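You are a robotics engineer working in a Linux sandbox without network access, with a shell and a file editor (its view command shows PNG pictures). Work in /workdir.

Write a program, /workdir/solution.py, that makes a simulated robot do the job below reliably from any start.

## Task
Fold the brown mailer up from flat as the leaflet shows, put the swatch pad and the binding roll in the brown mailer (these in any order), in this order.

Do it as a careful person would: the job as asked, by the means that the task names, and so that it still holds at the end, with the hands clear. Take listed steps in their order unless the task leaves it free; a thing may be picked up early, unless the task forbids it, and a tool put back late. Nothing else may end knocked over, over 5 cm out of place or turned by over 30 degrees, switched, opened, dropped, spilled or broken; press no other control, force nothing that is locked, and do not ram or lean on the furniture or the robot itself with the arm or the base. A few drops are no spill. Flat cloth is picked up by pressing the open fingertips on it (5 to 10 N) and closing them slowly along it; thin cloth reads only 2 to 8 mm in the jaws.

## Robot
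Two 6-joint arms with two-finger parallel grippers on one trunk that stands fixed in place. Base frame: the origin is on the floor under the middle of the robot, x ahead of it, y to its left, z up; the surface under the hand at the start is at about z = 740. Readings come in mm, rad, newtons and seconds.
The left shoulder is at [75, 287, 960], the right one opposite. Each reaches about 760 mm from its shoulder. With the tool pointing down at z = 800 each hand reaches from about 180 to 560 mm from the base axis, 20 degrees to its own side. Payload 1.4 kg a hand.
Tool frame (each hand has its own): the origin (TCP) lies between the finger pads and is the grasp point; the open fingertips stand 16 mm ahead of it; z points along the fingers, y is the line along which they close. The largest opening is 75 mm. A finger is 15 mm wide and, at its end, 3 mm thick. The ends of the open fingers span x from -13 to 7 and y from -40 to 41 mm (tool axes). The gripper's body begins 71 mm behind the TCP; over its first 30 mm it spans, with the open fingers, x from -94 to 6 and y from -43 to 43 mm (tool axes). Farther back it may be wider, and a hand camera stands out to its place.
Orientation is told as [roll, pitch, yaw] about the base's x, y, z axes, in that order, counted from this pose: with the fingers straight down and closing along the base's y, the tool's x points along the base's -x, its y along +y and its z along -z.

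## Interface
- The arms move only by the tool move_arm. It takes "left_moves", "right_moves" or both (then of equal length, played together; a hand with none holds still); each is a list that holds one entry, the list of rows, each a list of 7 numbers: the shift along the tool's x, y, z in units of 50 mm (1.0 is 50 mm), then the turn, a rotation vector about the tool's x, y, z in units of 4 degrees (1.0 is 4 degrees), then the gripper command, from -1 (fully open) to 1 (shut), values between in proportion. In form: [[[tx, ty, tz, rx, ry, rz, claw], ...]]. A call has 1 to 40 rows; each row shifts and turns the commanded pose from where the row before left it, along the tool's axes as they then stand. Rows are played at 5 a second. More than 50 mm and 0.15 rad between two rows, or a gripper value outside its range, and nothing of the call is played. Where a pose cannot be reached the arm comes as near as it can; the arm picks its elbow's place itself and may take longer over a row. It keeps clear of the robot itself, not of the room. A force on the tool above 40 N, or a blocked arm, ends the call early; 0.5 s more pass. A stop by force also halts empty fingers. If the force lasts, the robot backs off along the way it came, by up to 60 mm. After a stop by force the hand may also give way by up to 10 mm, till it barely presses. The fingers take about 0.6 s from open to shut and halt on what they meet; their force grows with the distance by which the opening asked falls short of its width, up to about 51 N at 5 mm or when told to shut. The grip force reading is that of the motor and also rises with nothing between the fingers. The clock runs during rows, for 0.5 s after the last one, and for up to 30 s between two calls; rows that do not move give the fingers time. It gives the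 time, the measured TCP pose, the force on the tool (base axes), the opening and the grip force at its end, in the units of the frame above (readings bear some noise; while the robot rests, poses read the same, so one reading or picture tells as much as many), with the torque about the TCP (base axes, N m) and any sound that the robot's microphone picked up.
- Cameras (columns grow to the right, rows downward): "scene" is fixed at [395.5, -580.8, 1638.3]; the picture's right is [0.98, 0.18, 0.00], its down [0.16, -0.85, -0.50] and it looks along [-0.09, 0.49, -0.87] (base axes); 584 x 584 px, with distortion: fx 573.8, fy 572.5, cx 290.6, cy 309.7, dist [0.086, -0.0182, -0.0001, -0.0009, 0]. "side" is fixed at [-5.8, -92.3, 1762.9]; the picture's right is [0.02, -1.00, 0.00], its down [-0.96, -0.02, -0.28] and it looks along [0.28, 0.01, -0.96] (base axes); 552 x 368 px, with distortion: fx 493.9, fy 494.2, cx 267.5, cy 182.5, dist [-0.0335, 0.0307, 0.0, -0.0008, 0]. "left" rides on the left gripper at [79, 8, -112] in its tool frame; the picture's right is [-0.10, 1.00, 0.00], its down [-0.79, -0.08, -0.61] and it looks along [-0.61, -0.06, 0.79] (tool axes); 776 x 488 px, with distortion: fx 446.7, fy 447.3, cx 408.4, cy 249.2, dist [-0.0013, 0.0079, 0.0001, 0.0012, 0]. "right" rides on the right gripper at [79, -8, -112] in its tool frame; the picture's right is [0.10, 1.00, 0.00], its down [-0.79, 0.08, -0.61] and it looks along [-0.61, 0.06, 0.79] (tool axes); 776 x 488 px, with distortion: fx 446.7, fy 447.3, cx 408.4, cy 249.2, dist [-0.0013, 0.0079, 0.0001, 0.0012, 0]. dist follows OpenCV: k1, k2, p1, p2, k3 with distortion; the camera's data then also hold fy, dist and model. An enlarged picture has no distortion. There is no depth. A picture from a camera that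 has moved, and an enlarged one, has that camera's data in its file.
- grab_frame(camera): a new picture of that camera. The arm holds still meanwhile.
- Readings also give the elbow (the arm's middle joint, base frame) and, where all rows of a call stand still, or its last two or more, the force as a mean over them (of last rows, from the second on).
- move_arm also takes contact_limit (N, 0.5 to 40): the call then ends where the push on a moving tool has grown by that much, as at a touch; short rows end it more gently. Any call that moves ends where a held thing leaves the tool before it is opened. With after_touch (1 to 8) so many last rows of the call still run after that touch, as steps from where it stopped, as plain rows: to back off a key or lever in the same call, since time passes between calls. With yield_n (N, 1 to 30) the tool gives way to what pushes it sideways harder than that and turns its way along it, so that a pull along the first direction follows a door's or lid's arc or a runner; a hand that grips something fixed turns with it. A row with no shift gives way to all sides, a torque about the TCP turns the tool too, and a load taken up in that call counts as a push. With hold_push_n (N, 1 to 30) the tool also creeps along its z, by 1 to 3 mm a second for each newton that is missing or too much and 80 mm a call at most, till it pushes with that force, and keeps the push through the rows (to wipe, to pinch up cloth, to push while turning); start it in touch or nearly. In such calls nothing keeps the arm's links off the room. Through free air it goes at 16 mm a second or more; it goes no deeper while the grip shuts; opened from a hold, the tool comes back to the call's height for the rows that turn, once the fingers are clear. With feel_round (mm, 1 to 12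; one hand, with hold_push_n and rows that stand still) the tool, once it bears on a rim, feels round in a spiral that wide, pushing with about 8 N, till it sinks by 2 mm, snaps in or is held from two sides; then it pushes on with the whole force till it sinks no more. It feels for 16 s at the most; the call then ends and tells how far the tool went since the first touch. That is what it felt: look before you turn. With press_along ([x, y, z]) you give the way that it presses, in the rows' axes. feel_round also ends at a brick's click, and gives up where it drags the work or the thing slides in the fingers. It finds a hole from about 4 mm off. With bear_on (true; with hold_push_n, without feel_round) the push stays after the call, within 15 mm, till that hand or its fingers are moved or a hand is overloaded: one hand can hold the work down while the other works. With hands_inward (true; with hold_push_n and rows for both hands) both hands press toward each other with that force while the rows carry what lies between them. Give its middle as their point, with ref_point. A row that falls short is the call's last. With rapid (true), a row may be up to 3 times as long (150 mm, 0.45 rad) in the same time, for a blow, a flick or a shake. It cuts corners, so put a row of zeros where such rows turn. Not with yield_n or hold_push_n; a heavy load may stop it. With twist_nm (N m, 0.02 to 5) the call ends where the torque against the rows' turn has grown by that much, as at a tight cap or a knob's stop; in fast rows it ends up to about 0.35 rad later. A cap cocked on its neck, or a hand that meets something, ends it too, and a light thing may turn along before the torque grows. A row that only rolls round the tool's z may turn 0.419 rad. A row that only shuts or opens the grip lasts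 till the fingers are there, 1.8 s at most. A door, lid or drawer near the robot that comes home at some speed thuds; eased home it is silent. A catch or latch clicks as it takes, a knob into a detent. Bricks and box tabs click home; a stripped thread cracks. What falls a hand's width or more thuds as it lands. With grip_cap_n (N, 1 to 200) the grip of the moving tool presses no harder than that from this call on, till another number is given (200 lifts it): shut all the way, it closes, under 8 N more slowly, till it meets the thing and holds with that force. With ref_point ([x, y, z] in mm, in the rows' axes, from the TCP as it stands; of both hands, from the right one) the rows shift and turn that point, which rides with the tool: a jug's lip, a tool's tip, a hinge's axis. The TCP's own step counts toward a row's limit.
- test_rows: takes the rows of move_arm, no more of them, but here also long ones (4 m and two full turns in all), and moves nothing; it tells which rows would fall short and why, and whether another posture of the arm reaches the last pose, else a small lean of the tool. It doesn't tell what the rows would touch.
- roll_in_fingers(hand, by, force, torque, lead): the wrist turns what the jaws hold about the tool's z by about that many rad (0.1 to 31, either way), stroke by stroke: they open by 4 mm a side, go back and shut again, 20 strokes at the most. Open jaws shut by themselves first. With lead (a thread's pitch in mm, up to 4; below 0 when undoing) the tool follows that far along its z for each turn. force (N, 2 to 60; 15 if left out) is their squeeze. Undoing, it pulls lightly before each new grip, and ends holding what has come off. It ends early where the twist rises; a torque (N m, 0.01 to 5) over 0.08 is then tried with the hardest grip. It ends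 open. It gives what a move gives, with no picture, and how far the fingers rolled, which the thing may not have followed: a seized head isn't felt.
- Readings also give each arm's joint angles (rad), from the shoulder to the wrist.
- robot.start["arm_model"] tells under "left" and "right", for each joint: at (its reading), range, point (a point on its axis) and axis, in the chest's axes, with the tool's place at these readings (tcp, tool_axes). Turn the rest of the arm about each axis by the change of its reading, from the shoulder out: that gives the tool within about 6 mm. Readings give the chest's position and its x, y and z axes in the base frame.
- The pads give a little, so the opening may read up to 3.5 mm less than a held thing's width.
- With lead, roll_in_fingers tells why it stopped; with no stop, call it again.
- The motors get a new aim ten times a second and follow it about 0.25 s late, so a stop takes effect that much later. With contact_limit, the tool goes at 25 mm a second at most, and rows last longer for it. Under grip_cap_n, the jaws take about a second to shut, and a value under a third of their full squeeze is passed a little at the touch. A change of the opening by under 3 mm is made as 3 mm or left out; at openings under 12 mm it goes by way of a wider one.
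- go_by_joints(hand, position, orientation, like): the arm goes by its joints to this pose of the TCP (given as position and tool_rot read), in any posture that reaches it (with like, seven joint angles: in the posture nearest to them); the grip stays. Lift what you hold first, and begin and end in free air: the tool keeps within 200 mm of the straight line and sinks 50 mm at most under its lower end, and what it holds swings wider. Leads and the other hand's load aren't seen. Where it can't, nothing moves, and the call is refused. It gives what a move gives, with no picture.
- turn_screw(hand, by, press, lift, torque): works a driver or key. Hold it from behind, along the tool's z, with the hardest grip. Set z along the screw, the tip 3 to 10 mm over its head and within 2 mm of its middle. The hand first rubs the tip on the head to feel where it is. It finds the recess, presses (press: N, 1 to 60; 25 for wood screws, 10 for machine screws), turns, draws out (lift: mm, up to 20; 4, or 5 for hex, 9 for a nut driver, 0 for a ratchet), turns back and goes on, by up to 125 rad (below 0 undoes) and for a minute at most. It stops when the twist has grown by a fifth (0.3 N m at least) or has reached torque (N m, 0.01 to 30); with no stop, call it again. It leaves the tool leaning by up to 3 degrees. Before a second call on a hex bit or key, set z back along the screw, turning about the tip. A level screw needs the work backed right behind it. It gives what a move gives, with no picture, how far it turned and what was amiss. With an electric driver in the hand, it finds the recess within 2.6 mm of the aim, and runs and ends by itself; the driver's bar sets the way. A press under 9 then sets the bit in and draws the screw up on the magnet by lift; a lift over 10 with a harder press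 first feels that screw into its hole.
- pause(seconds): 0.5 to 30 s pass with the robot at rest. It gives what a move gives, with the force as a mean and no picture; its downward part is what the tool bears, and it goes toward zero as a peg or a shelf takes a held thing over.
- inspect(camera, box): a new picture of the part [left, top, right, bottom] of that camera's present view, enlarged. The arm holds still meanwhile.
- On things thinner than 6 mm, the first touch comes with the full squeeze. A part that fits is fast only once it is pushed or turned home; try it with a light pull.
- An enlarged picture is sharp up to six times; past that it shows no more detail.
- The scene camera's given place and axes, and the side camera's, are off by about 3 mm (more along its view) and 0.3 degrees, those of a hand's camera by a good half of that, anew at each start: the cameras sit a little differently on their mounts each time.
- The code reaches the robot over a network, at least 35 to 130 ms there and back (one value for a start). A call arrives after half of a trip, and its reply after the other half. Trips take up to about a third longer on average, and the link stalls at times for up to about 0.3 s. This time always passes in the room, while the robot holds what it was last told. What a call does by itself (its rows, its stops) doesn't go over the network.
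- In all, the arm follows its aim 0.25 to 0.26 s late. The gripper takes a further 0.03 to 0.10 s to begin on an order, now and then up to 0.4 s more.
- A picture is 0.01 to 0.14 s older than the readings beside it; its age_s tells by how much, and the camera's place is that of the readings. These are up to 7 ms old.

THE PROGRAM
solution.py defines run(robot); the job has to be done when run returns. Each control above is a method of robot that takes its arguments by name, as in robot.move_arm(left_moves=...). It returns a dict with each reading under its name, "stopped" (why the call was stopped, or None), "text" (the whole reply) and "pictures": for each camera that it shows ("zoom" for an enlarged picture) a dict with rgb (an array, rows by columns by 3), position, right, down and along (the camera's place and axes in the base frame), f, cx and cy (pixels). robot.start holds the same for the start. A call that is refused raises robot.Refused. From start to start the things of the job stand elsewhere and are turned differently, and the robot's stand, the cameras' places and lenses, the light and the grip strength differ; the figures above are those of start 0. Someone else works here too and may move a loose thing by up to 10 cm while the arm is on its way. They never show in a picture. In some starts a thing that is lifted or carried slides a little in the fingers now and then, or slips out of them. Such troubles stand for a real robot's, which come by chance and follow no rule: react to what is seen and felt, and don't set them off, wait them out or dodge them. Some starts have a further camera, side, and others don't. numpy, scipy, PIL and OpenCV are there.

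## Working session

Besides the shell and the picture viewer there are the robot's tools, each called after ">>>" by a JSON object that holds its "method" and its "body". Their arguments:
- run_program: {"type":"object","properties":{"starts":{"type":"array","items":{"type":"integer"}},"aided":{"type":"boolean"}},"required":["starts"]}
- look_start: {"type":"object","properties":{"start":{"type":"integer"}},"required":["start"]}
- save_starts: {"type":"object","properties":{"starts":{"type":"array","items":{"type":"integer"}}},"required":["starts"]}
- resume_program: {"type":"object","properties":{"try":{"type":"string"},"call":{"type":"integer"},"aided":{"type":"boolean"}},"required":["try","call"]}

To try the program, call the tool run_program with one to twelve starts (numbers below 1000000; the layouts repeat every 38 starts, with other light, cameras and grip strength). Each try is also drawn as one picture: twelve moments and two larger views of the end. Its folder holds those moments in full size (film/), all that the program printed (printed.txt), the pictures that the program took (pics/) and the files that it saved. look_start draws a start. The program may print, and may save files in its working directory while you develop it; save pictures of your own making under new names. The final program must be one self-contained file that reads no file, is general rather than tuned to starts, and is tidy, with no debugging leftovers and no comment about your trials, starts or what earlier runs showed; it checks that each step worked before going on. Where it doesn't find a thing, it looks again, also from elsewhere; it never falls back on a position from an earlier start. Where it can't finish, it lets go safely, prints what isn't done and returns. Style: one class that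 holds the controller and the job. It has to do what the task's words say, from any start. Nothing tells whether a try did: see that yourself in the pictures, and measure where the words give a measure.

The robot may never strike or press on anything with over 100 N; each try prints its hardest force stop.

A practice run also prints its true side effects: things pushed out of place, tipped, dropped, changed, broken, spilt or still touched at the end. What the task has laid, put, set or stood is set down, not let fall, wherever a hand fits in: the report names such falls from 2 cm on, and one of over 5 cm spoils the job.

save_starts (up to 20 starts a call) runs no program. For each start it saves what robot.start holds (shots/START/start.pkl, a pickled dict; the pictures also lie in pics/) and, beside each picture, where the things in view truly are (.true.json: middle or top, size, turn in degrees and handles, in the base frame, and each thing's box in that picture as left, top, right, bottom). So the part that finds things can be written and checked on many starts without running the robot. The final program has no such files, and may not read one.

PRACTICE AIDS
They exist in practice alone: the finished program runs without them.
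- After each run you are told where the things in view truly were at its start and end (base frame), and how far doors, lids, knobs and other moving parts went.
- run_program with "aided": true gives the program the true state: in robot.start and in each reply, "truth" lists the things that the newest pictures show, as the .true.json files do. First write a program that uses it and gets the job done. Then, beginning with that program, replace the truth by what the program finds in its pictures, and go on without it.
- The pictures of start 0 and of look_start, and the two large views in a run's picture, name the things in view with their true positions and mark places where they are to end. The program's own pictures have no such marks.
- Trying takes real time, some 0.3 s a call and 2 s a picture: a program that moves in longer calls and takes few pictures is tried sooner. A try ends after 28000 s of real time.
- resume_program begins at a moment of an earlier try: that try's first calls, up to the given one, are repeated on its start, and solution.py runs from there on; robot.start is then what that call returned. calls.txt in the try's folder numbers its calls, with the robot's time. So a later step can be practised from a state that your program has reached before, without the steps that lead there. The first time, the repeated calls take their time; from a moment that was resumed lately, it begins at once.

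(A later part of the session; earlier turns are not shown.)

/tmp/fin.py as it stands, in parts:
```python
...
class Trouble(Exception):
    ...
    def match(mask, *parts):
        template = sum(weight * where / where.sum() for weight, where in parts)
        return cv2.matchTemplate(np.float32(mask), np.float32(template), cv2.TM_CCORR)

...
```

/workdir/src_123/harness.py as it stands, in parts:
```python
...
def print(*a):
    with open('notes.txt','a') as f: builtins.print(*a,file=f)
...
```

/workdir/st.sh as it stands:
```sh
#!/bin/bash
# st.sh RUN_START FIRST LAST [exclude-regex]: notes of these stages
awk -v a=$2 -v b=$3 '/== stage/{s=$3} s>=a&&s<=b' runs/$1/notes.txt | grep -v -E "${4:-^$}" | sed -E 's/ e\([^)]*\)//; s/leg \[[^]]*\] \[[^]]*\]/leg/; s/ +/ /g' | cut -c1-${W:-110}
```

```bash
cd /workdir; ./st.sh 124_start28 14 15 "lift[0-9]|leg" | head -42
```

```text
== stage 14 at 800.5
[801] look56 n209 a0.99 Lo:0/0: l(-72,218,150) F(0,0,0) g75/0 
[804] look57 n49 a1.00 : l(-16,191,100) F(0,1,2) g75/0 
[814] rim 1.7: l(-16,199,10) F(0,14,9) g75/2 
[825] held: l(-17,171,58) F(0,6,5) g75/2 Lt=15 Li=41 
[827] free: l(-15,216,60) F(-2,-2,0) g75/0 Lt=4 Li=19 
[835] under 1.8: l(-18,181,33) F(2,2,-2) g75/0 
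[840] up: l(-16,76,105) F(0,2,1) g75/0 Lo=65 Lt=16 Li=64 
[850] look58 n149 a0.96 Lo:43/35: l(-70,218,150) F(2,2,0) g75/0 Lo=35 Lt=6 Li=34 
== stage 15 at 850.3
[852] look59 n155 a0.77 : l(-71,218,150) F(0,0,0) g75/0 
[858] 160,64: l(-17,163,62) F(1,1,-1) g13/0 Lo=39 Li=38 
[860] 128,82: l(-17,131,82) F(2,3,0) g13/0 Lo=64 Lt=9 Li=41 
[861] 101,89: l(-17,103,90) F(1,2,0) g13/0 Lo=80 
[862] 86,85: l(-17,87,86) F(0,1,-1) g13/0 Lo=88 Lt=10 Li=48 
[864] 76,77: l(-17,79,79) F(-1,1,1) g13/0 Lo=90 Lt=14 Li=59 
[865] 93,75: l(-17,97,76) F(2,-1,2) g13/0 Lo=73 Lt=16 Li=76 
[866] 107,68: l(-17,115,69) F(1,1,1) g13/0 Lo=55 Li=93 
[867] 119,58: l(-17,128,58) F(0,0,3) g13/0 Lo=39 Li=106 
[868] 129,47: l(-17,137,47) F(3,1,1) g13/0 Lo=25 Lfe=84 Li=117 
[874] held: l(-17,137,47) F(0,-1,1) g13/0 Lt=15 
[876] 145,62: l(-17,150,62) F(0,0,-1) g13/0 Lo=28 Lt=9 Li=90 
[877] 175,70: l(-16,181,69) F(-1,-1,0) g13/0 Lo=34 Lt=6 Li=68 
[880] 150,66: l(-18,171,42) F(1,2,0) g66/0 
[882] 122,74: l(-17,142,51) F(1,2,-2) g64/0 Lo=56 front=88 Lfe=86 Li=74 
[884] 104,77: l(-17,119,58) F(1,2,-1) g57/0 Lo=68 Li=76 
[885] 86,76: l(-17,101,62) F(2,3,-1) g50/1 Lo=75 Lfe=88 Li=77 
[886] 68,70: l(-17,87,59) F(-1,5,4) g45/1 Lo=90 Lt=8 Lfe=91 Li=79 
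[888] 67,59: l(-17,86,52) F(-1,1,1) g42/2 Lt=10 Li=97 
[889] 69,43: l(-17,87,41) F(-1,1,4) g35/0 Lt=13 Li=118 
[890] 73,30: l(4,83,37) F(1,6,4) g34/1 Lbe=90 Li=134 Ro=2 lid=6 Lw=-1 M[ 17 -11 -9] UP3 
[892] 85,23: l(6,84,32) F(0,0,4) g23/2 Lt=20 Li=137 M[ 19 -11 -10] 
[897] pinch: l(23,82,36) F(-3,5,-1) g13/42 Lt=48 Li=127 M[ 28 -13 -16] 
[906] pinch: l(-5,99,20) F(2,-2,2) g15/56 front=85 Lt=54 Li=123 Ro=1 lid=1 M[ 24 -8 -16] 
[909] TROUBLE a move ended early (left hand out of reach, approached as far as the arm can): l(-13,103,19) F(0
[923] look60 n135 a0.98 : l(-122,222,147) F(0,0,0) g26/0 Lo=51 back=87 Lt=29 Li=77 
[932] slid: r(10,42,11) F(4,0,14) g50/0 front=88 Rfe=89 M[ 2 3 -1] 
[933] slid: r(12,47,10) F(1,3,10) g50/0 back=85 Rbe=86 M[10 -2 -9] 
[934] slid: r(14,52,10) F(-1,8,18) g50/0 front=87 back=82 Rbe=81 M[ 17 -6 -17] 
[935] slid: r(11,46,10) F(1,6,13) g50/0 M[ 13 -2 -17] 
[936] slid: r(10,45,9) F(-1,4,12) g50/0 Rbe=80 M[ 13 -1 -17] 
[938] hold: r(12,45,12) F(0,1,20) g50/0 M[ 13 -1 -17] 
```

```bash
cd /workdir; cat > t107.py <<'E'
import re,glob,sys
for d in sorted(glob.glob('runs/1[0-9][0-9]_*/notes.txt')):
    if int(d[5:8])<int(sys.argv[1]): continue
    an={};out=[];prev=''
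    for l in open(d):
        m=re.match(r'\[(\d+)\] ([^:]*): ([lr])\(([^)]*)\) e\([^)]*\) F\(([^)]*)\)',l)
        an.update({k:int(v) for k,v in re.findall(r'(\w+)=(-?\d+)',l)})
        if not m: continue
        t,h=m[2],m[3].upper();s=f"{an.get(h+'t',0)}/{an.get(h+'i',0)}"
        if t.startswith('rim'): rim=t[4:]
        if t=='held' and prev.startswith('lift'): out.append(f'\n    {h} rim{rim} held {s}')
        if t in('up','101,89','76,77','129,47','85,23','pinch','regrip') and out: out.append(f'{t} {s}')
        if 'CLICK' in l and out: out.append('C')
        prev=t
    if out: print(d[5:-10],' '.join(out)[:700])
E
python3 t107.py 110
```

```text
113_start7 
    L rim1.4 held 36/15 up 57/13 101,89 38/4 76,77 55/11 129,47 115/13 85,23 74/89 pinch 70/110 regrip 70/110 C 
    R rim-0.6 held 0/0 
    R rim-0.3 held 41/14 up 49/7 101,89 36/1 76,77 57/8 129,47 119/9 85,23 100/58 pinch 84/80 85,23 79/86 pinch 71/110 regrip 71/110
120_start5 
    L rim5.2 held 35/17 up 60/14 101,89 41/6 76,77 58/12 129,47 113/14 85,23 70/94 pinch 70/111 regrip 70/111 C 
    R rim-1.2 held 34/17 up 15/6
123_start11 
    L rim1.4 held 24/24 up 14/13 101,89 11/11 76,77 44/23 129,47 105/21 85,23 95/67 pinch 90/73 pinch 68/112 regrip 71/109 C 
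    R rim-0.8 held 17/15 up 4/-1 
    R rim-1.7 held 34/14 up 21/4 101,89 18/1 76,77 55/11 129,47 112/11 85,23 100/59 pinch 83/82 85,23 86/77 pinch 69/111 regrip 69/111
123_start13 
    L rim3.7 held 33/15 up 20/7 101,89 18/5 76,77 54/14 129,47 113/12 85,23 93/70 pinch 71/109 regrip 82/99 
    R rim0.4 held 32/15 up 21/7 101,89 18/5 76,77 53/14 129,47 110/14 85,23 99/62 pinch 69/111 regrip 74/106 C
123_start31 
    L rim-0.7 held 32/17 up 22/10 101,89 18/8 76,77 43/18 129,47 23/8 85,23 99/59 pinch 92/70 pinch 68/112 regrip 70/110 C 
    R rim-0.1 held 35/20 up 56/18 101,89 39/11 76,77 55/16 129,47 106/19 85,23 100/59 pinch 87/76 pinch 69/111 regrip 71/110 C
124_start0 
    L rim1.9 held 36/16 up 67/13 101,89 51/7 76,77 67/11 129,47 112/11 85,23 100/60 pinch 96/63 pinch 67/113 regrip 70/110 C 
    R rim-0.5 held 36/15 up 59/12 101,89 43/7 76,77 59/11 129,47 113/13 85,23 99/60 pinch 86/77 pinch 69/111 regrip 72/108 C
124_start1 
    L rim8.4 held 16/43 up 19/72 101,89 10/48 76,77 16/66 129,47 18/118 85,23 26/133 pinch 57/122 regrip 57/122 85,23 48/116 pinch 57/122 regrip 58/121 85,23 48/116 pinch 57/123 regrip 58/121 85,23 48/116 pinch 56/123 regrip 58/121 85,23 48/116 pinch 57/123 regrip 58/121 85,23 48/117 pinch 57/123 regrip 58/121 85,23 48/116 pinch 57/123 regrip 59/121 85,23 48/117 pinch 57/123 regrip 58/121 85,23 49/116 pinch 57/123 regrip 59/121 85,23 49/116 pinch 57/123 regrip 58/121
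124_start20 
    L rim-0.0 held 36/17 up 59/14 101,89 43/8 76,77 57/12 129,47 108/14 85,23 99/52 pinch 99/61 pinch 92/68 pinch 71/109 regrip 71/109 
    R rim4.8 held 28/17 
    R rim-0.9 held 22/12 up 18/8 101,89 16/6 76,77 48/17 129,47 51/12 85,23 100/59 pinch 86/77 85,23 79/84 85,23 80/100 C pinch 80/100 regrip 80/100
124_start22 
    L rim7.7 held 20/31 up 10/14 101,89 10/15 76,77 46/31 129,47 105/24 85,23 99/61 pinch 69/111 regrip 69/111 C 
    R rim-3.0 held 0/0 up 0/0 
    R rim-3.0 held 36/16 up 58/14 101,89 44/8 76,77 61/14 129,47 109/14 85,23 99/58 pinch 82/83 pinch 76/105 regrip 81/99
124_start28 
    L rim1.7 held 15/41 up 16/64 101,89 9/41 76,77 14/59 129,47 16/117 85,23 20/137 pinch 48/127 pinch 54/123 85,23 42/121 pinch 56/121 regrip 56/121 85,23 47/117 pinch 56/123 regrip 58/121 85,23 48/117 pinch 57/123 regrip 57/123 85,23 48/117 pinch 57/123 regrip 57/123 85,23 48/116 pinch 56/123 regrip 58/121 85,23 46/116 pinch 56/123 regrip 58/121 85,23 47/117 pinch 56/123 regrip 58/121 85,23 47/116 pinch 57/122 regrip 57/122
124_start5 
    L rim3.2 held 38/15 up 67/12 101,89 50/6 76,77 67/11 129,47 113/11 85,23 85/80 pinch 69/111 regrip 72/108 C 
    R rim-0.6 held 33/16 up 21/7 101,89 18/5 76,77 53/15 129,47 106/15 85,23 91/72 pinch 73/107 regrip 82/99
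124_start7 
    L rim0.9 held 32/16 up 66/14 101,89 52/8 76,77 66/12 129,47 112/12 85,23 100/60 pinch 95/65 pinch 70/111 regrip 72/109 85,23 80/86 pinch 68/112 regrip 70/110 C 
    R rim2.6 held 4/2 
    R rim4.0 held 37/21 
    R rim2.2 held 30/14 
    R rim-0.8 held 28/13 up 45/15 101,89 31/9 76,77 50/17 129,47 107/19 85,23 99/60 pinch 84/79 85,23 81/82 pinch 71/110 regrip 71/110 C
```

```bash
cd /workdir && wc -l src/*.py && cat src/d_job.py
```

```text
   274 src/a2_eye.py
   134 src/a3_room.py
   221 src/a_head.py
   266 src/b_arm.py
   114 src/c_see.py
   478 src/d_job.py
   388 src/e_pack.py
     3 src/exp.py
     6 src/fine.py
   104 src/harness.py
  1988 total
    # ---- Trying and checking

    def round_lid(self, hand, start, end):
        """The steps that lead a hand from one step to another, clear of a standing lid."""
        def aside(step):
            u, v, z = step.point
            return [self.within_reach(hand, step._replace(point=vec(u - 12 * (u < 20), out, z)))
                    for out in np.arange(v + 60, 280, 60) if u > -60]

        if self.angles.get('back', 0) < 45:
            return [end]
        return [*aside(start), *aside(end)[::-1], end]

    def fly(self, hand, step):
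        """Brings an empty hand from anywhere to a step, or as near to it as it reaches."""
        _, axes, mirror = self.frame(hand)
        here = Step(self.tip(hand), axes.T @ self.aim[hand][1] @ mirror)
        self.travel(hand, *self.round_lid(hand, here, self.within_reach(hand, step)))

    def park(self, hand):
        self.travel(hand, self.within_reach(hand, OVERVIEW))

    def review(self, hand, crease=''):
        """Looks at the mailer from where that crease shows best, and parks the hand."""
        walls = [wall for wall in WALL_VIEWS if wall in crease and self.angles.get(wall, 0) > 45]
        self.park(hand)
        for wall in walls:
            self.travel(hand, self.within_reach(hand, WALL_VIEWS[wall]))
        self.look(hand, *[crease] * bool(crease), anywhere=True)
        if walls:
            self.park(hand)

    def withdraw(self, hand):
        """Lets go, and draws the hand back along its fingers and up."""
        self.holding.pop(hand, None)
        if self.reading[f'{hand}_finger_force'] > 5 and self.width(hand) > 2:
            self.grip(hand, min(self.width(hand) + 14, JAWS), grip_cap_n=200)
        origin, axes, _ = self.frame(hand)
        for back, height in ((45, 70), (25, 120)):
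            point = self.tip(hand) - back * self.aim[hand][1][:, 2] @ axes
            with suppress(Trouble):
                self.move(hand, Step(np.maximum(point, (-999, -999, height)), speed=15),
                          grip_cap_n=200)

    def recover(self):
        """Takes both hands out of the work, the one that holds it last."""
        for hand in sorted(HANDS, key=self.holding.__contains__):
            with suppress(Trouble):
                if hand in self.holding or self.tip(hand)[2] < 125 or self.tip(hand)[0] > 0:
                    self.withdraw(hand)
                self.fly(hand, OVERVIEW)

    def hold(self, hand, name):
        """Pins the mailer's floor to the table, and draws the mailer home if it has wandered."""
        step = HOLDS[name]
        if self.holding.get(hand) == name and self.near_home():
            return
        self.unhold()
        self.travel(hand, Step(step.point + (-30, 10, 85), step.turn, step.opening))
        if self.land(hand, Step(step.point, step.turn)) > 15:
            raise Trouble('the fingers do not come down on the floor of the mailer')
        if not self.near_home():
            self.slide({hand: Step(self.tip(hand), step.turn)}, self.home)
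        point, push = self.tip(hand), step.push + 8 * UP
        for _ in range(4):
            self.move(hand, Step(point, push=push, rows=3))
            self.note('hold')
            lacking = -step.push[2] - self.bearing(hand)
            if -8 < lacking < 2:
                break
            push = push - np.clip(lacking, -4, 6) * UP
        self.holding[hand] = name

    def near_home(self):
        return np.linalg.norm((self.pose - self.home) * (1, 1, 3)) < 24

    def unhold(self):
        for hand in list(self.holding):
            origin, axes, _ = self.frame(hand)
            place, turn = self.aim[hand]
            point = (place + turn @ TIP - origin) @ axes
            self.move(hand, Step(point, rows=4), Step(point + 8 * UP, speed=5),
                      Step(point + (-30, 10, 85)))
            del self.holding[hand]
            self.park(hand)

    def touch_up(self, hand, action, crease, least, hold=None):
        """Folds a crease by an action, unless it is seen to stand at that angle at least."""
        if hold:
            self.hold(OTHER[hand], hold)
        self.review(hand, crease)
        if self.angles[crease] < least:
            action(hand, crease)
            self.review(hand, crease)

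    def bend(self, hand, action, crease, least, hold=None):
        self.touch_up(hand, action, crease, least, hold)
        if self.angles[crease] < least:
            raise Trouble(f'the crease of the {crease} panel does not stay folded')

    # ---- Front and back wall

    def crease_wall(self, hand, wall):
        """Breaks a wall's crease: one finger stands by the crease, the other lifts the rim."""
        s, v, lean, height = (1, 113, -7, 55.5) if wall == 'back' else (-1, 65, 0, 58)
        rest = np.radians(max(self.angles.get(wall, 0), 0))
        span, rim = 7 + height * np.cos(rest), height * np.sin(rest)
        level, gap = np.degrees(np.arctan2(rim, span)) + 2.5, np.hypot(span, rim) + 5.5
        spot, offset = vec(s * 57, v, CARD + 2), np.zeros(3)

        def step(roll, squeeze=0, push=(0, 0), above=0, slid=0):
            turn = tool(-90, -s * roll, lean)
            return Step(spot + offset + (s * slid, 0, 0) - above * turn[:, 2] * (1, 0, 1), turn,
                        gap - squeeze, (-s * push[0], 0, -push[1]),
                        (0, -s * (gap - min(squeeze, 7) - slid) / 2, 16), rows=3)

        def standing():
            return self.tip(hand, (0, -s * self.width(hand) / 2, 16))

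        def regulated(down, wanted):
            return down + np.clip(wanted - self.bearing(hand), -5, 5)

        def feel_for_rim(down):
            """Dips the far finger bit by bit till it catches; gives the roll and the opening."""
            catches = 0
            for roll in np.arange(level, level - 12, -1.3):
                stood, pinch = standing(), step(roll, 17, (0, down))
                self.move(hand, step(roll, 0, (0, down)), pinch, pinch._replace(rows=2),
                          grip_cap_n=10)
                self.note(f'probe{roll:.1f} {standing()}')
                caught = self.width(hand) * (self.width(hand) > pinch.opening + 5
                                             and self.reading[f'{hand}_finger_force'] > 4)
                catches += caught > 0
                if catches == 2 + min(rim // 2.5, 3) or s * (standing() - stood)[0] > 4.5:
                    break
            return roll, caught

        self.travel(hand, step(level, above=80))
        self.look(hand)
        spots = cycle((60, 55, 62, 57))
        for _ in range(9):
            self.move(hand, step(level, above=12), step(level)._replace(speed=4),
                      step(level, 0, (0, 10)))
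            down = 10 + np.clip(0.8 * (23 - self.bearing(hand)), -5, 14)
            self.move(hand, step(level, 0, (0, down)))
            self.note(f'down {level:.0f} {standing()}')
            stood, down = standing(), regulated(down, 23)
            if abs(spot - stood)[0] < 2.5 and abs(spot - stood)[1] < 6:
                first, caught = feel_for_rim(down)
                if caught > height:
                    break
                spot[0] = stood[0] - 4 * s if caught else s * next(spots)
            self.move(hand, Step(self.tip(hand), None, self.width(hand) + 3, rows=3),
                      Step(self.tip(hand) + 12 * UP, speed=6))
            offset += 0.8 * (spot - stood) * (1, 1, 0)
        else:
            raise Trouble(f'the finger does not catch the rim of the {wall} wall')
        offset[0] -= s * (gap - 7 - caught)
        for roll in np.arange(first, 40, 4.5):
            lift = step(roll, gap - 42, (6 + s / 2, regulated(down, 26)),
                        slid=gap - 7 - self.width(hand))
            if self.width(hand) < 47 or self.room(hand, [lift]) < 8:
                break
            self.move(hand, lift, grip_cap_n=np.interp(roll - first, (4, 14), (13, 18)))
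            self.note(f'roll{roll:.0f} {standing()}')
            down = -lift.push[2]
        self.wait(4)
        self.move(hand, step(roll - 4.5, 0, (0, 6)), step(15, 0, (0, 3)), step(15, above=80))
        self.grip(hand, JAWS, grip_cap_n=200)
        self.angles[wall] = 14

    def overfold(self, hand, wall, v):
        """Presses a wall on till its ears bear on the blank, and waits till its crease has set."""
        s = 1 if wall == 'back' else -1
        _, axes, mirror = self.frame(hand)
        turn = axes.T @ self.aim[hand][1] @ mirror
        for angle, force in ((136, 6), (142, 8), (146, 10), (149, 12), (149, 12)):
            u, _, z = self.tip(hand)
            if np.degrees(np.arctan2(z, s * u - 64)) > 143:
                break
            radius = np.clip(np.hypot(u - 64 * s, z), 34, 54)
            point = touch([wall], {wall: angle}, (s * (64 + radius), v), turn)
            outward, _, normal = fold({wall: angle})[wall][0].T
            self.move(hand, Step(point, push=force * normal + s * outward * (44 - radius) / 4,
                                 speed=3, rows=3))
            self.note(f'over{angle}')
        self.wait(15)
        self.angles.update({wall: 88, **{f'{side} {wall} ear': -20 - 8 * s for side in HANDS}})

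    def lift_lid(self, hand, wall):
        """Takes the lid's wing between the open fingers and swings the back wall up with it."""
        def under(angle, push=2, out=0, above=0):
            # Wall angle, the tool's yaw, roll and twist.
            yaw, roll, twist = blend(angle, [(10, 57, 68, 10), (35, 44, 76, 25), (50, 32, 75, 38),
                                             (70, 20, 68, 52), (90, 14, 62, 65), (120, 15, 62, 72)])
            turn, shift = fold({wall: angle})[wall]
            return Step(turn @ (183 - out / 2, 142 + out, 0) + shift + above * UP,
                        tool(yaw, roll) @ spin((0, 0, twist)), JAWS, push * turn[:, 2],
                        (5.5, JAWS / 2, -24), 12)

        first = max(self.angles[wall] - 10, 9.5)
        self.travel(hand, under(first, 0, 50, 80))
        above = max(self.land(hand, under(first, 0, 48)) + 3.5, 0)
        self.note(f'land {above:.1f}')
        self.move(hand, under(first, 0, 48, above)._replace(rows=3), under(first, 0, 0, above))
        self.note('under')
        self.move(hand, *map(under, np.linspace(first + 8, 120, 12)))
        self.note('lift')
        self.wait(4)
        self.move(hand, *(under(angle, 0) for angle in range(110, 50, -10)), under(55, 0, 55))
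        self.angles[wall] = 60
        self.travel(hand, self.within_reach(hand, BESIDE_LID))

    @staticmethod
    def behind_back_wall(angle, push=1.5, out=0):
        # Wall angle, the tool's yaw, roll and lean, the spot of the card under the tip.
        *turn, u, v = blend(angle, [(55, 47, 50, 0, 184, 108), (70, 30, 45, 0, 195, 108),
                                    (90, 10, 30, 5, 190, 102), (110, -20, 22, 8, 150, 80),
                                    (125, -55, 22, 10, 112, 62), (132, -70, 22, 10, 108, 60)])
        turn, normal = tool(*turn), fold({'back': angle})['back'][0][:, 2]
        point = touch(['back', 'lid', 'left wing'], {'back': angle}, (u, v), turn)
        return Step(point + (0, out, 0), turn, 0, push * normal, speed=12)

    def push_back_wall(self, hand, last):
        """Gets behind the lid from the side, and pushes the back wall up by it."""
        behind, first = self.behind_back_wall, min(self.angles['back'] - 6, 72)
        self.travel(hand, self.within_reach(hand, BESIDE_LID), behind(first, 0, 48))
        self.move(hand, behind(first, 0),
                  *map(behind, np.linspace(first + 5, last, int(last - first) // 5)))

    def leave_back_wall(self, hand, first):
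        self.move(hand, *(self.behind_back_wall(angle, 0) for angle in range(first, 70, -5)),
                  self.behind_back_wall(75, 0, 62))
        self.travel(hand, self.within_reach(hand, BESIDE_LID))

    def raise_back_wall(self, hand, wall):
        self.push_back_wall(hand, 132)
        self.overfold(hand, wall, 60)
        self.leave_back_wall(hand, 140)
        self.park(hand)
        self.unhold()

    def square_back_wall(self, hand, wall):
        """Pushes the back wall upright again, so that its ears sink below the sides' tops."""
        self.push_back_wall(hand, 92)
        self.follow(hand, *[[self.behind_back_wall(96)]] * 3)
        self.wait(8)
        self.leave_back_wall(hand, 90)
        self.angles[wall] = 85

    @staticmethod
    def behind_front_wall(angle, push=5):
        turn, normal = tool(-90, -20, 31), fold({'front': angle})['front'][0][:, 2]
        return Step(touch(['front'], {'front': angle}, (-108, 67), turn), turn, 0, push * normal,
                    speed=10)

    def leave_front_wall(self, hand, first):
        """Lets the front wall spring back slowly, and takes the hand away."""
        steps = [self.behind_front_wall(angle, 0) for angle in range(first, 69, -10)]
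        self.move(hand, *steps, self.within_reach(hand, Step((-95, 90, 100), steps[0].turn)))

    def lift_front_wall(self, hand, wall):
        """Slides one of the open fingertips under the front wall's rim and swings the wall up."""
        def tip_at(u, z, push=(0, 0, 0), **more):
            return Step(vec(u, 67, z), tool(-78, -35, 34), JAWS, vec(*push), (0, -JAWS / 2, 16),
                        10, **more)

        def under(angle, push=5):
            u, z = blend(angle, [(10, -116, low), (20, -111, low + 5), (35, -103, 23), (52, -91, 35),
                                 (70, -79, 41), (90, -64, 44), (105, -53, 42)])
            return tip_at(u, z, push * fold({wall: max(angle, 45)})[wall][0][:, 2])

        self.travel(hand, tip_at(-130, 90))
        low = max(self.land(hand, tip_at(-134, 0)), -1) + 3
        self.note(f'land {low:.1f}')
        self.move(hand, tip_at(-134, low, rows=3), tip_at(-122, low)._replace(speed=4),
                  under(10, 2)._replace(rows=3))
        self.note('under')
        self.follow(hand, *([under(angle) for angle in range(last - 15, last + 1, 5)]
                            for last in (25, 45, 65, 85, 105)))
        self.wait(4)
        self.move(hand, *(under(angle, 0) for angle in range(100, 49, -10)), tip_at(-112, 50),
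                  tip_at(-112, 90))
        self.angles[wall] = 60

    def get_behind_front_wall(self, hand):
        step = self.behind_front_wall(min(self.angles['front'] - 10, 62), 0)
        self.travel(hand, self.within_reach(hand, Step((-95, 90, 100), step.turn, 0)))
        self.move(hand, drawn_back(step, 0, 25), step)

    def raise_front_wall(self, hand, wall):
        self.get_behind_front_wall(hand)
        self.follow(hand, *([self.behind_front_wall(last - back) for back in (15, 10, 5, 0)]
                            for last in (80, 100, 115, 130)))
        self.overfold(hand, wall, 67)
        self.leave_front_wall(hand, 140)

    def square_front_wall(self, hand, wall):
        """Pushes the front wall upright again, so that its ears sink below the sides' tops."""
        self.get_behind_front_wall(hand)
        self.follow(hand, [self.behind_front_wall(80, 0), self.behind_front_wall(97, 3)],
                    *[[self.behind_front_wall(97, 3)]] * 2)
        self.wait(8)
        self.leave_front_wall(hand, 90)
        self.angles[wall] = 85

    def square(self, wall, least):
        action = self.square_back_wall if wall == 'back' else self.square_front_wall
        self.mend('left', action, wall, least, 'left side')

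    # ---- Ears

    def turn_ear_in(self, hand, wall, hold):
        if self.angles[wall] < 78:
            self.square(wall, 78)
        self.bend(hand, self.fold_ear, f'{hand} {wall} ear', 70, hold)

    def fold_ear(self, hand, name):
        wall = name.split()[1]
        ear, s, table = f'left {wall} ear', 1 if wall == 'back' else -1, EAR_PATHS[hand, wall]

        def on_ear(angle, push=3):
            *turn, along, up = blend(angle, table)
            turn, angles = tool(*turn), {wall: self.angles[wall], ear: angle}
            return Step(touch([ear], angles, (s * (64 + up), 100 + along), turn), turn, 0,
                        push * fold(angles)[ear][0][:, 2], speed=10)

        first = np.clip(self.angles[name] - 16, -52, table[0][0])
        self.travel(hand, drawn_back(on_ear(first, 0), *((95, 25) if wall == 'back' else (35, 60))))
        if wall == 'back':
            self.look(hand)
        self.move(hand, drawn_back(on_ear(first, 0), 30, 10), on_ear(first, 0))
        self.note('behind')
        self.follow(hand, *([on_ear(last - 12), on_ear(last)] for last in range(-12, 140, 24)),
                    [on_ear(146)], [on_ear(153)], [on_ear(155)])
        self.wait(12)
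        self.note('held')
        end = on_ear(72, 0)
        self.move(hand, *(on_ear(angle, 0) for angle in (145, 130, 115, 100, 85)), end,
                  drawn_back(end, 50, 10), self.within_reach(hand, drawn_back(end, 75, 35)))
        self.angles[name] = 90

    # ---- Side walls

    def side_step(self, hand, v, z, roll, opening, finger=0, push=(0, 0), shift=0, **more):
        """A step across a side wall, with the least lean toward the robot that the reach allows."""
        for lean in range(14, 52, 3):
            u = -15 + (lean - 14) / 2
            if self.room(hand, [Step((u, *spot), tool(0, 0, lean))
                                for spot in ((92, 66), (92, 10), (66, 66))]) > 15:
                break
        return Step(vec(u + shift, v, z + 5.5 * np.sin(np.radians(lean))), tool(0, roll, lean),
                    opening, vec(0, *push), (0, finger * opening / 2, 16), **more)

    def raise_side(self, hand, outer):
        """Bends a side up off the table by its rim, gets a finger under it and swings it up."""
        def step(v, z, roll, *push, **more):
            return self.side_step(hand, v, z, roll, JAWS, 1, push or (0, 0), **more)

        self.travel(hand, step(225, 90, 12))
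        self.look(hand)
        table = max(self.land(hand, step(236, 0, 12)), -3)
        self.move(hand, step(236, table, 12, 0, -6))
        for _ in range(4):
            self.move(hand, step(225, table, 12, -11, -7, speed=2, rows=3))
            self.note(f'rim {table:.1f}')
            if abs(self.bearing(hand) - 7) < 3:
                break
            table += (self.bearing(hand) - 7) / 5
        low = self.tip(hand)[2]
        for z in (4, 12, 22, 31, 38, 43, 47, 50, 53, 56):
            self.move(hand, step(163 + np.sqrt(62 ** 2 - z ** 2), table + z, 12,
                                 -max(9 - z / 16, 6.5), 0, rows=2))
            self.note(f'lift{z}')
            if self.tip(hand)[2] > low + 45.5:
                break
        self.wait(4)
        self.note('held')
        self.move(hand, step(222, 42, 20, speed=8), step(245, 35, 38, speed=10))
        self.note('free')
        table = self.land(hand, step(240, 0, 38))
        self.move(hand, step(238, table + 4, 38, rows=3), step(214, table + 4, 38, -2, 0, speed=4))
        self.note(f'under {table:.1f}')
        if self.tip(hand, (0, JAWS / 2, 16))[1] > 219:
            self.move(hand, step(238, table + 5, 38, speed=6))
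            raise Trouble('the finger does not get under the side')
        self.move(hand, *(step(v, z, 38, speed=8)
                          for v, z in ((210, 15), (190, 38), (166, 56), (135, 72), (104, 81))))
        self.note('up')
        self.wait(5)
        self.move(hand, step(150, 78, 38, speed=12), step(215, 60, 38, speed=14), step(235, 95, 38))
        self.angles.update({outer: 44, f'{hand} top': 10, f'{hand} inner': 4})

    def trace(self, hand, finger, *path):
        """Leads a fingertip across a side: each entry is its v and z, roll, opening and push."""
        for v, z, roll, opening, *push in path:
            self.move(hand, self.side_step(hand, v, z, roll, opening, finger, push, speed=7, rows=3))
            self.note(f'{v},{z}')

    def crease_top(self, hand):
        """Breaks a side's top crease over the ears, and folds it on with the side leaning out."""
        step = partial(self.side_step, hand)
        self.travel(hand, step(230, 92, 40, 13, 1))
        self.move(hand, step(205, 55, 45, 13, -1))
        self.trace(hand, -1, (160, 64, 42, 13, -1, 0), (128, 82, 36, 13, -2, 0),
                   (101, 89, 30, 13, -3, 0), (86, 85, 20, 13, -3, -2), (76, 77, 10, 13, -2, -3),
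                   (93, 75, 10, 13, 0, -3), (107, 68, 10, 13, 1, -3), (119, 58, 10, 13, 1, -3),
                   (129, 47, 10, 13, 0, -3))
        self.wait(5)
        self.note('held')
        self.trace(hand, -1, (145, 62, 15, 13, 0, 0), (175, 70, 25, 13, 0, 0))

    def roll_side(self, hand):
        """Pushes a side upright between the open fingertips and rolls its inner wall over."""
        step = partial(self.side_step, hand)
        self.move(hand, step(185, 115, 45, self.opening[hand], -1), step(175, 66, 50, 66, -1, rows=4))
        self.trace(hand, -1, (150, 66, 50, 66, 0, 0), (122, 74, 50, 64, -1, 0),
                   (104, 77, 50, 57, -2, 0), (86, 76, 46, 50, -3, 0), (68, 70, 34, 45, -4, -1),
                   (67, 59, 22, 43, -3, -4), (69, 43, 12, 37, -2, -4), (73, 30, 0, 33, -1, -2),
                   (85, 23, 0, 22, 0, 0))

    def pinch_side(self, hand):
        """Squeezes a side shut and draws its inner wall down, so that the tabs enter the slots."""
        for z in (18, 13, 11):
            self.move(hand, Step(self.tip(hand), push=-8 * UP, rows=2))
            self.grip(hand, 0, grip_cap_n=200)
            self.wait(1)
            self.note('pinch')
            if self.width(hand) < 11:
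                break
            self.move(hand, Step(self.tip(hand), rows=2))
            self.grip(hand, self.width(hand) + 11)
            self.move(hand, self.side_step(hand, 99, z, 0, self.opening[hand], speed=5, rows=2))
        if not 6 < self.width(hand) < 11:
            raise Trouble('the side is not between the fingers')
        clicks = self.clicks
        self.move(hand, Step(self.tip(hand), rows=2))
        self.grip(hand, 13)
        self.grip(hand, 6.5, grip_cap_n=26)
        self.note('regrip')
        for cap in (26, 22, 19, 17, 15, 13):
            if self.clicks >= clicks + 2 or self.tip(hand)[2] < 13:
                break
            self.move(hand, Step(self.tip(hand), push=-28 * UP, rows=3), grip_cap_n=cap)
            self.note(f'slide{cap}')
        self.move(hand, Step(self.tip(hand), rows=3))
        self.grip(hand, 26, grip_cap_n=200)
        self.move(hand, self.side_step(hand, 100, 78, 0, 26))

    def press_side(self, hand, shift):
        step = partial(self.side_step, hand, shift=shift)
        self.move(hand, step(100, 78, 0, 0, rows=4))
        self.land(hand, step(99, 62, 0, 0))
        for force in (14, 22):
            self.move(hand, Step(self.tip(hand), push=-force * UP, rows=3))
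            self.note(f'press{force}')
        self.move(hand, step(99.5, 66, 0, 0, rows=3), step(100, 82, 0, 0))

    def close_side(self, hand):
        """Rolls a side shut and presses it down till both its tabs have clicked home."""
        self.hold(OTHER[hand], f'{hand} side')
        self.review(hand)
        if self.angles.get(f'{hand} inner', 0) < 45:
            self.crease_top(hand)
        if self.clicks < 2:
            self.angles.update({f'{hand} outer': 50, f'{hand} top': 37, f'{hand} inner': 70})
            self.roll_side(hand)
            self.pinch_side(hand)
            self.press_side(hand, 0)
            if self.clicks == 1:
                self.press_side(hand, 25)
            self.move(hand, self.side_step(hand, 130, 130, 10, 0))
            self.park(hand)
        if self.clicks < 2:
            raise Trouble(f'the tabs of the {hand} side do not click home')
        self.angles.update({f'{hand} {panel}': 90 for panel in ('outer', 'top', 'inner')},
                           front=88, back=88)
        self.review(hand)
```

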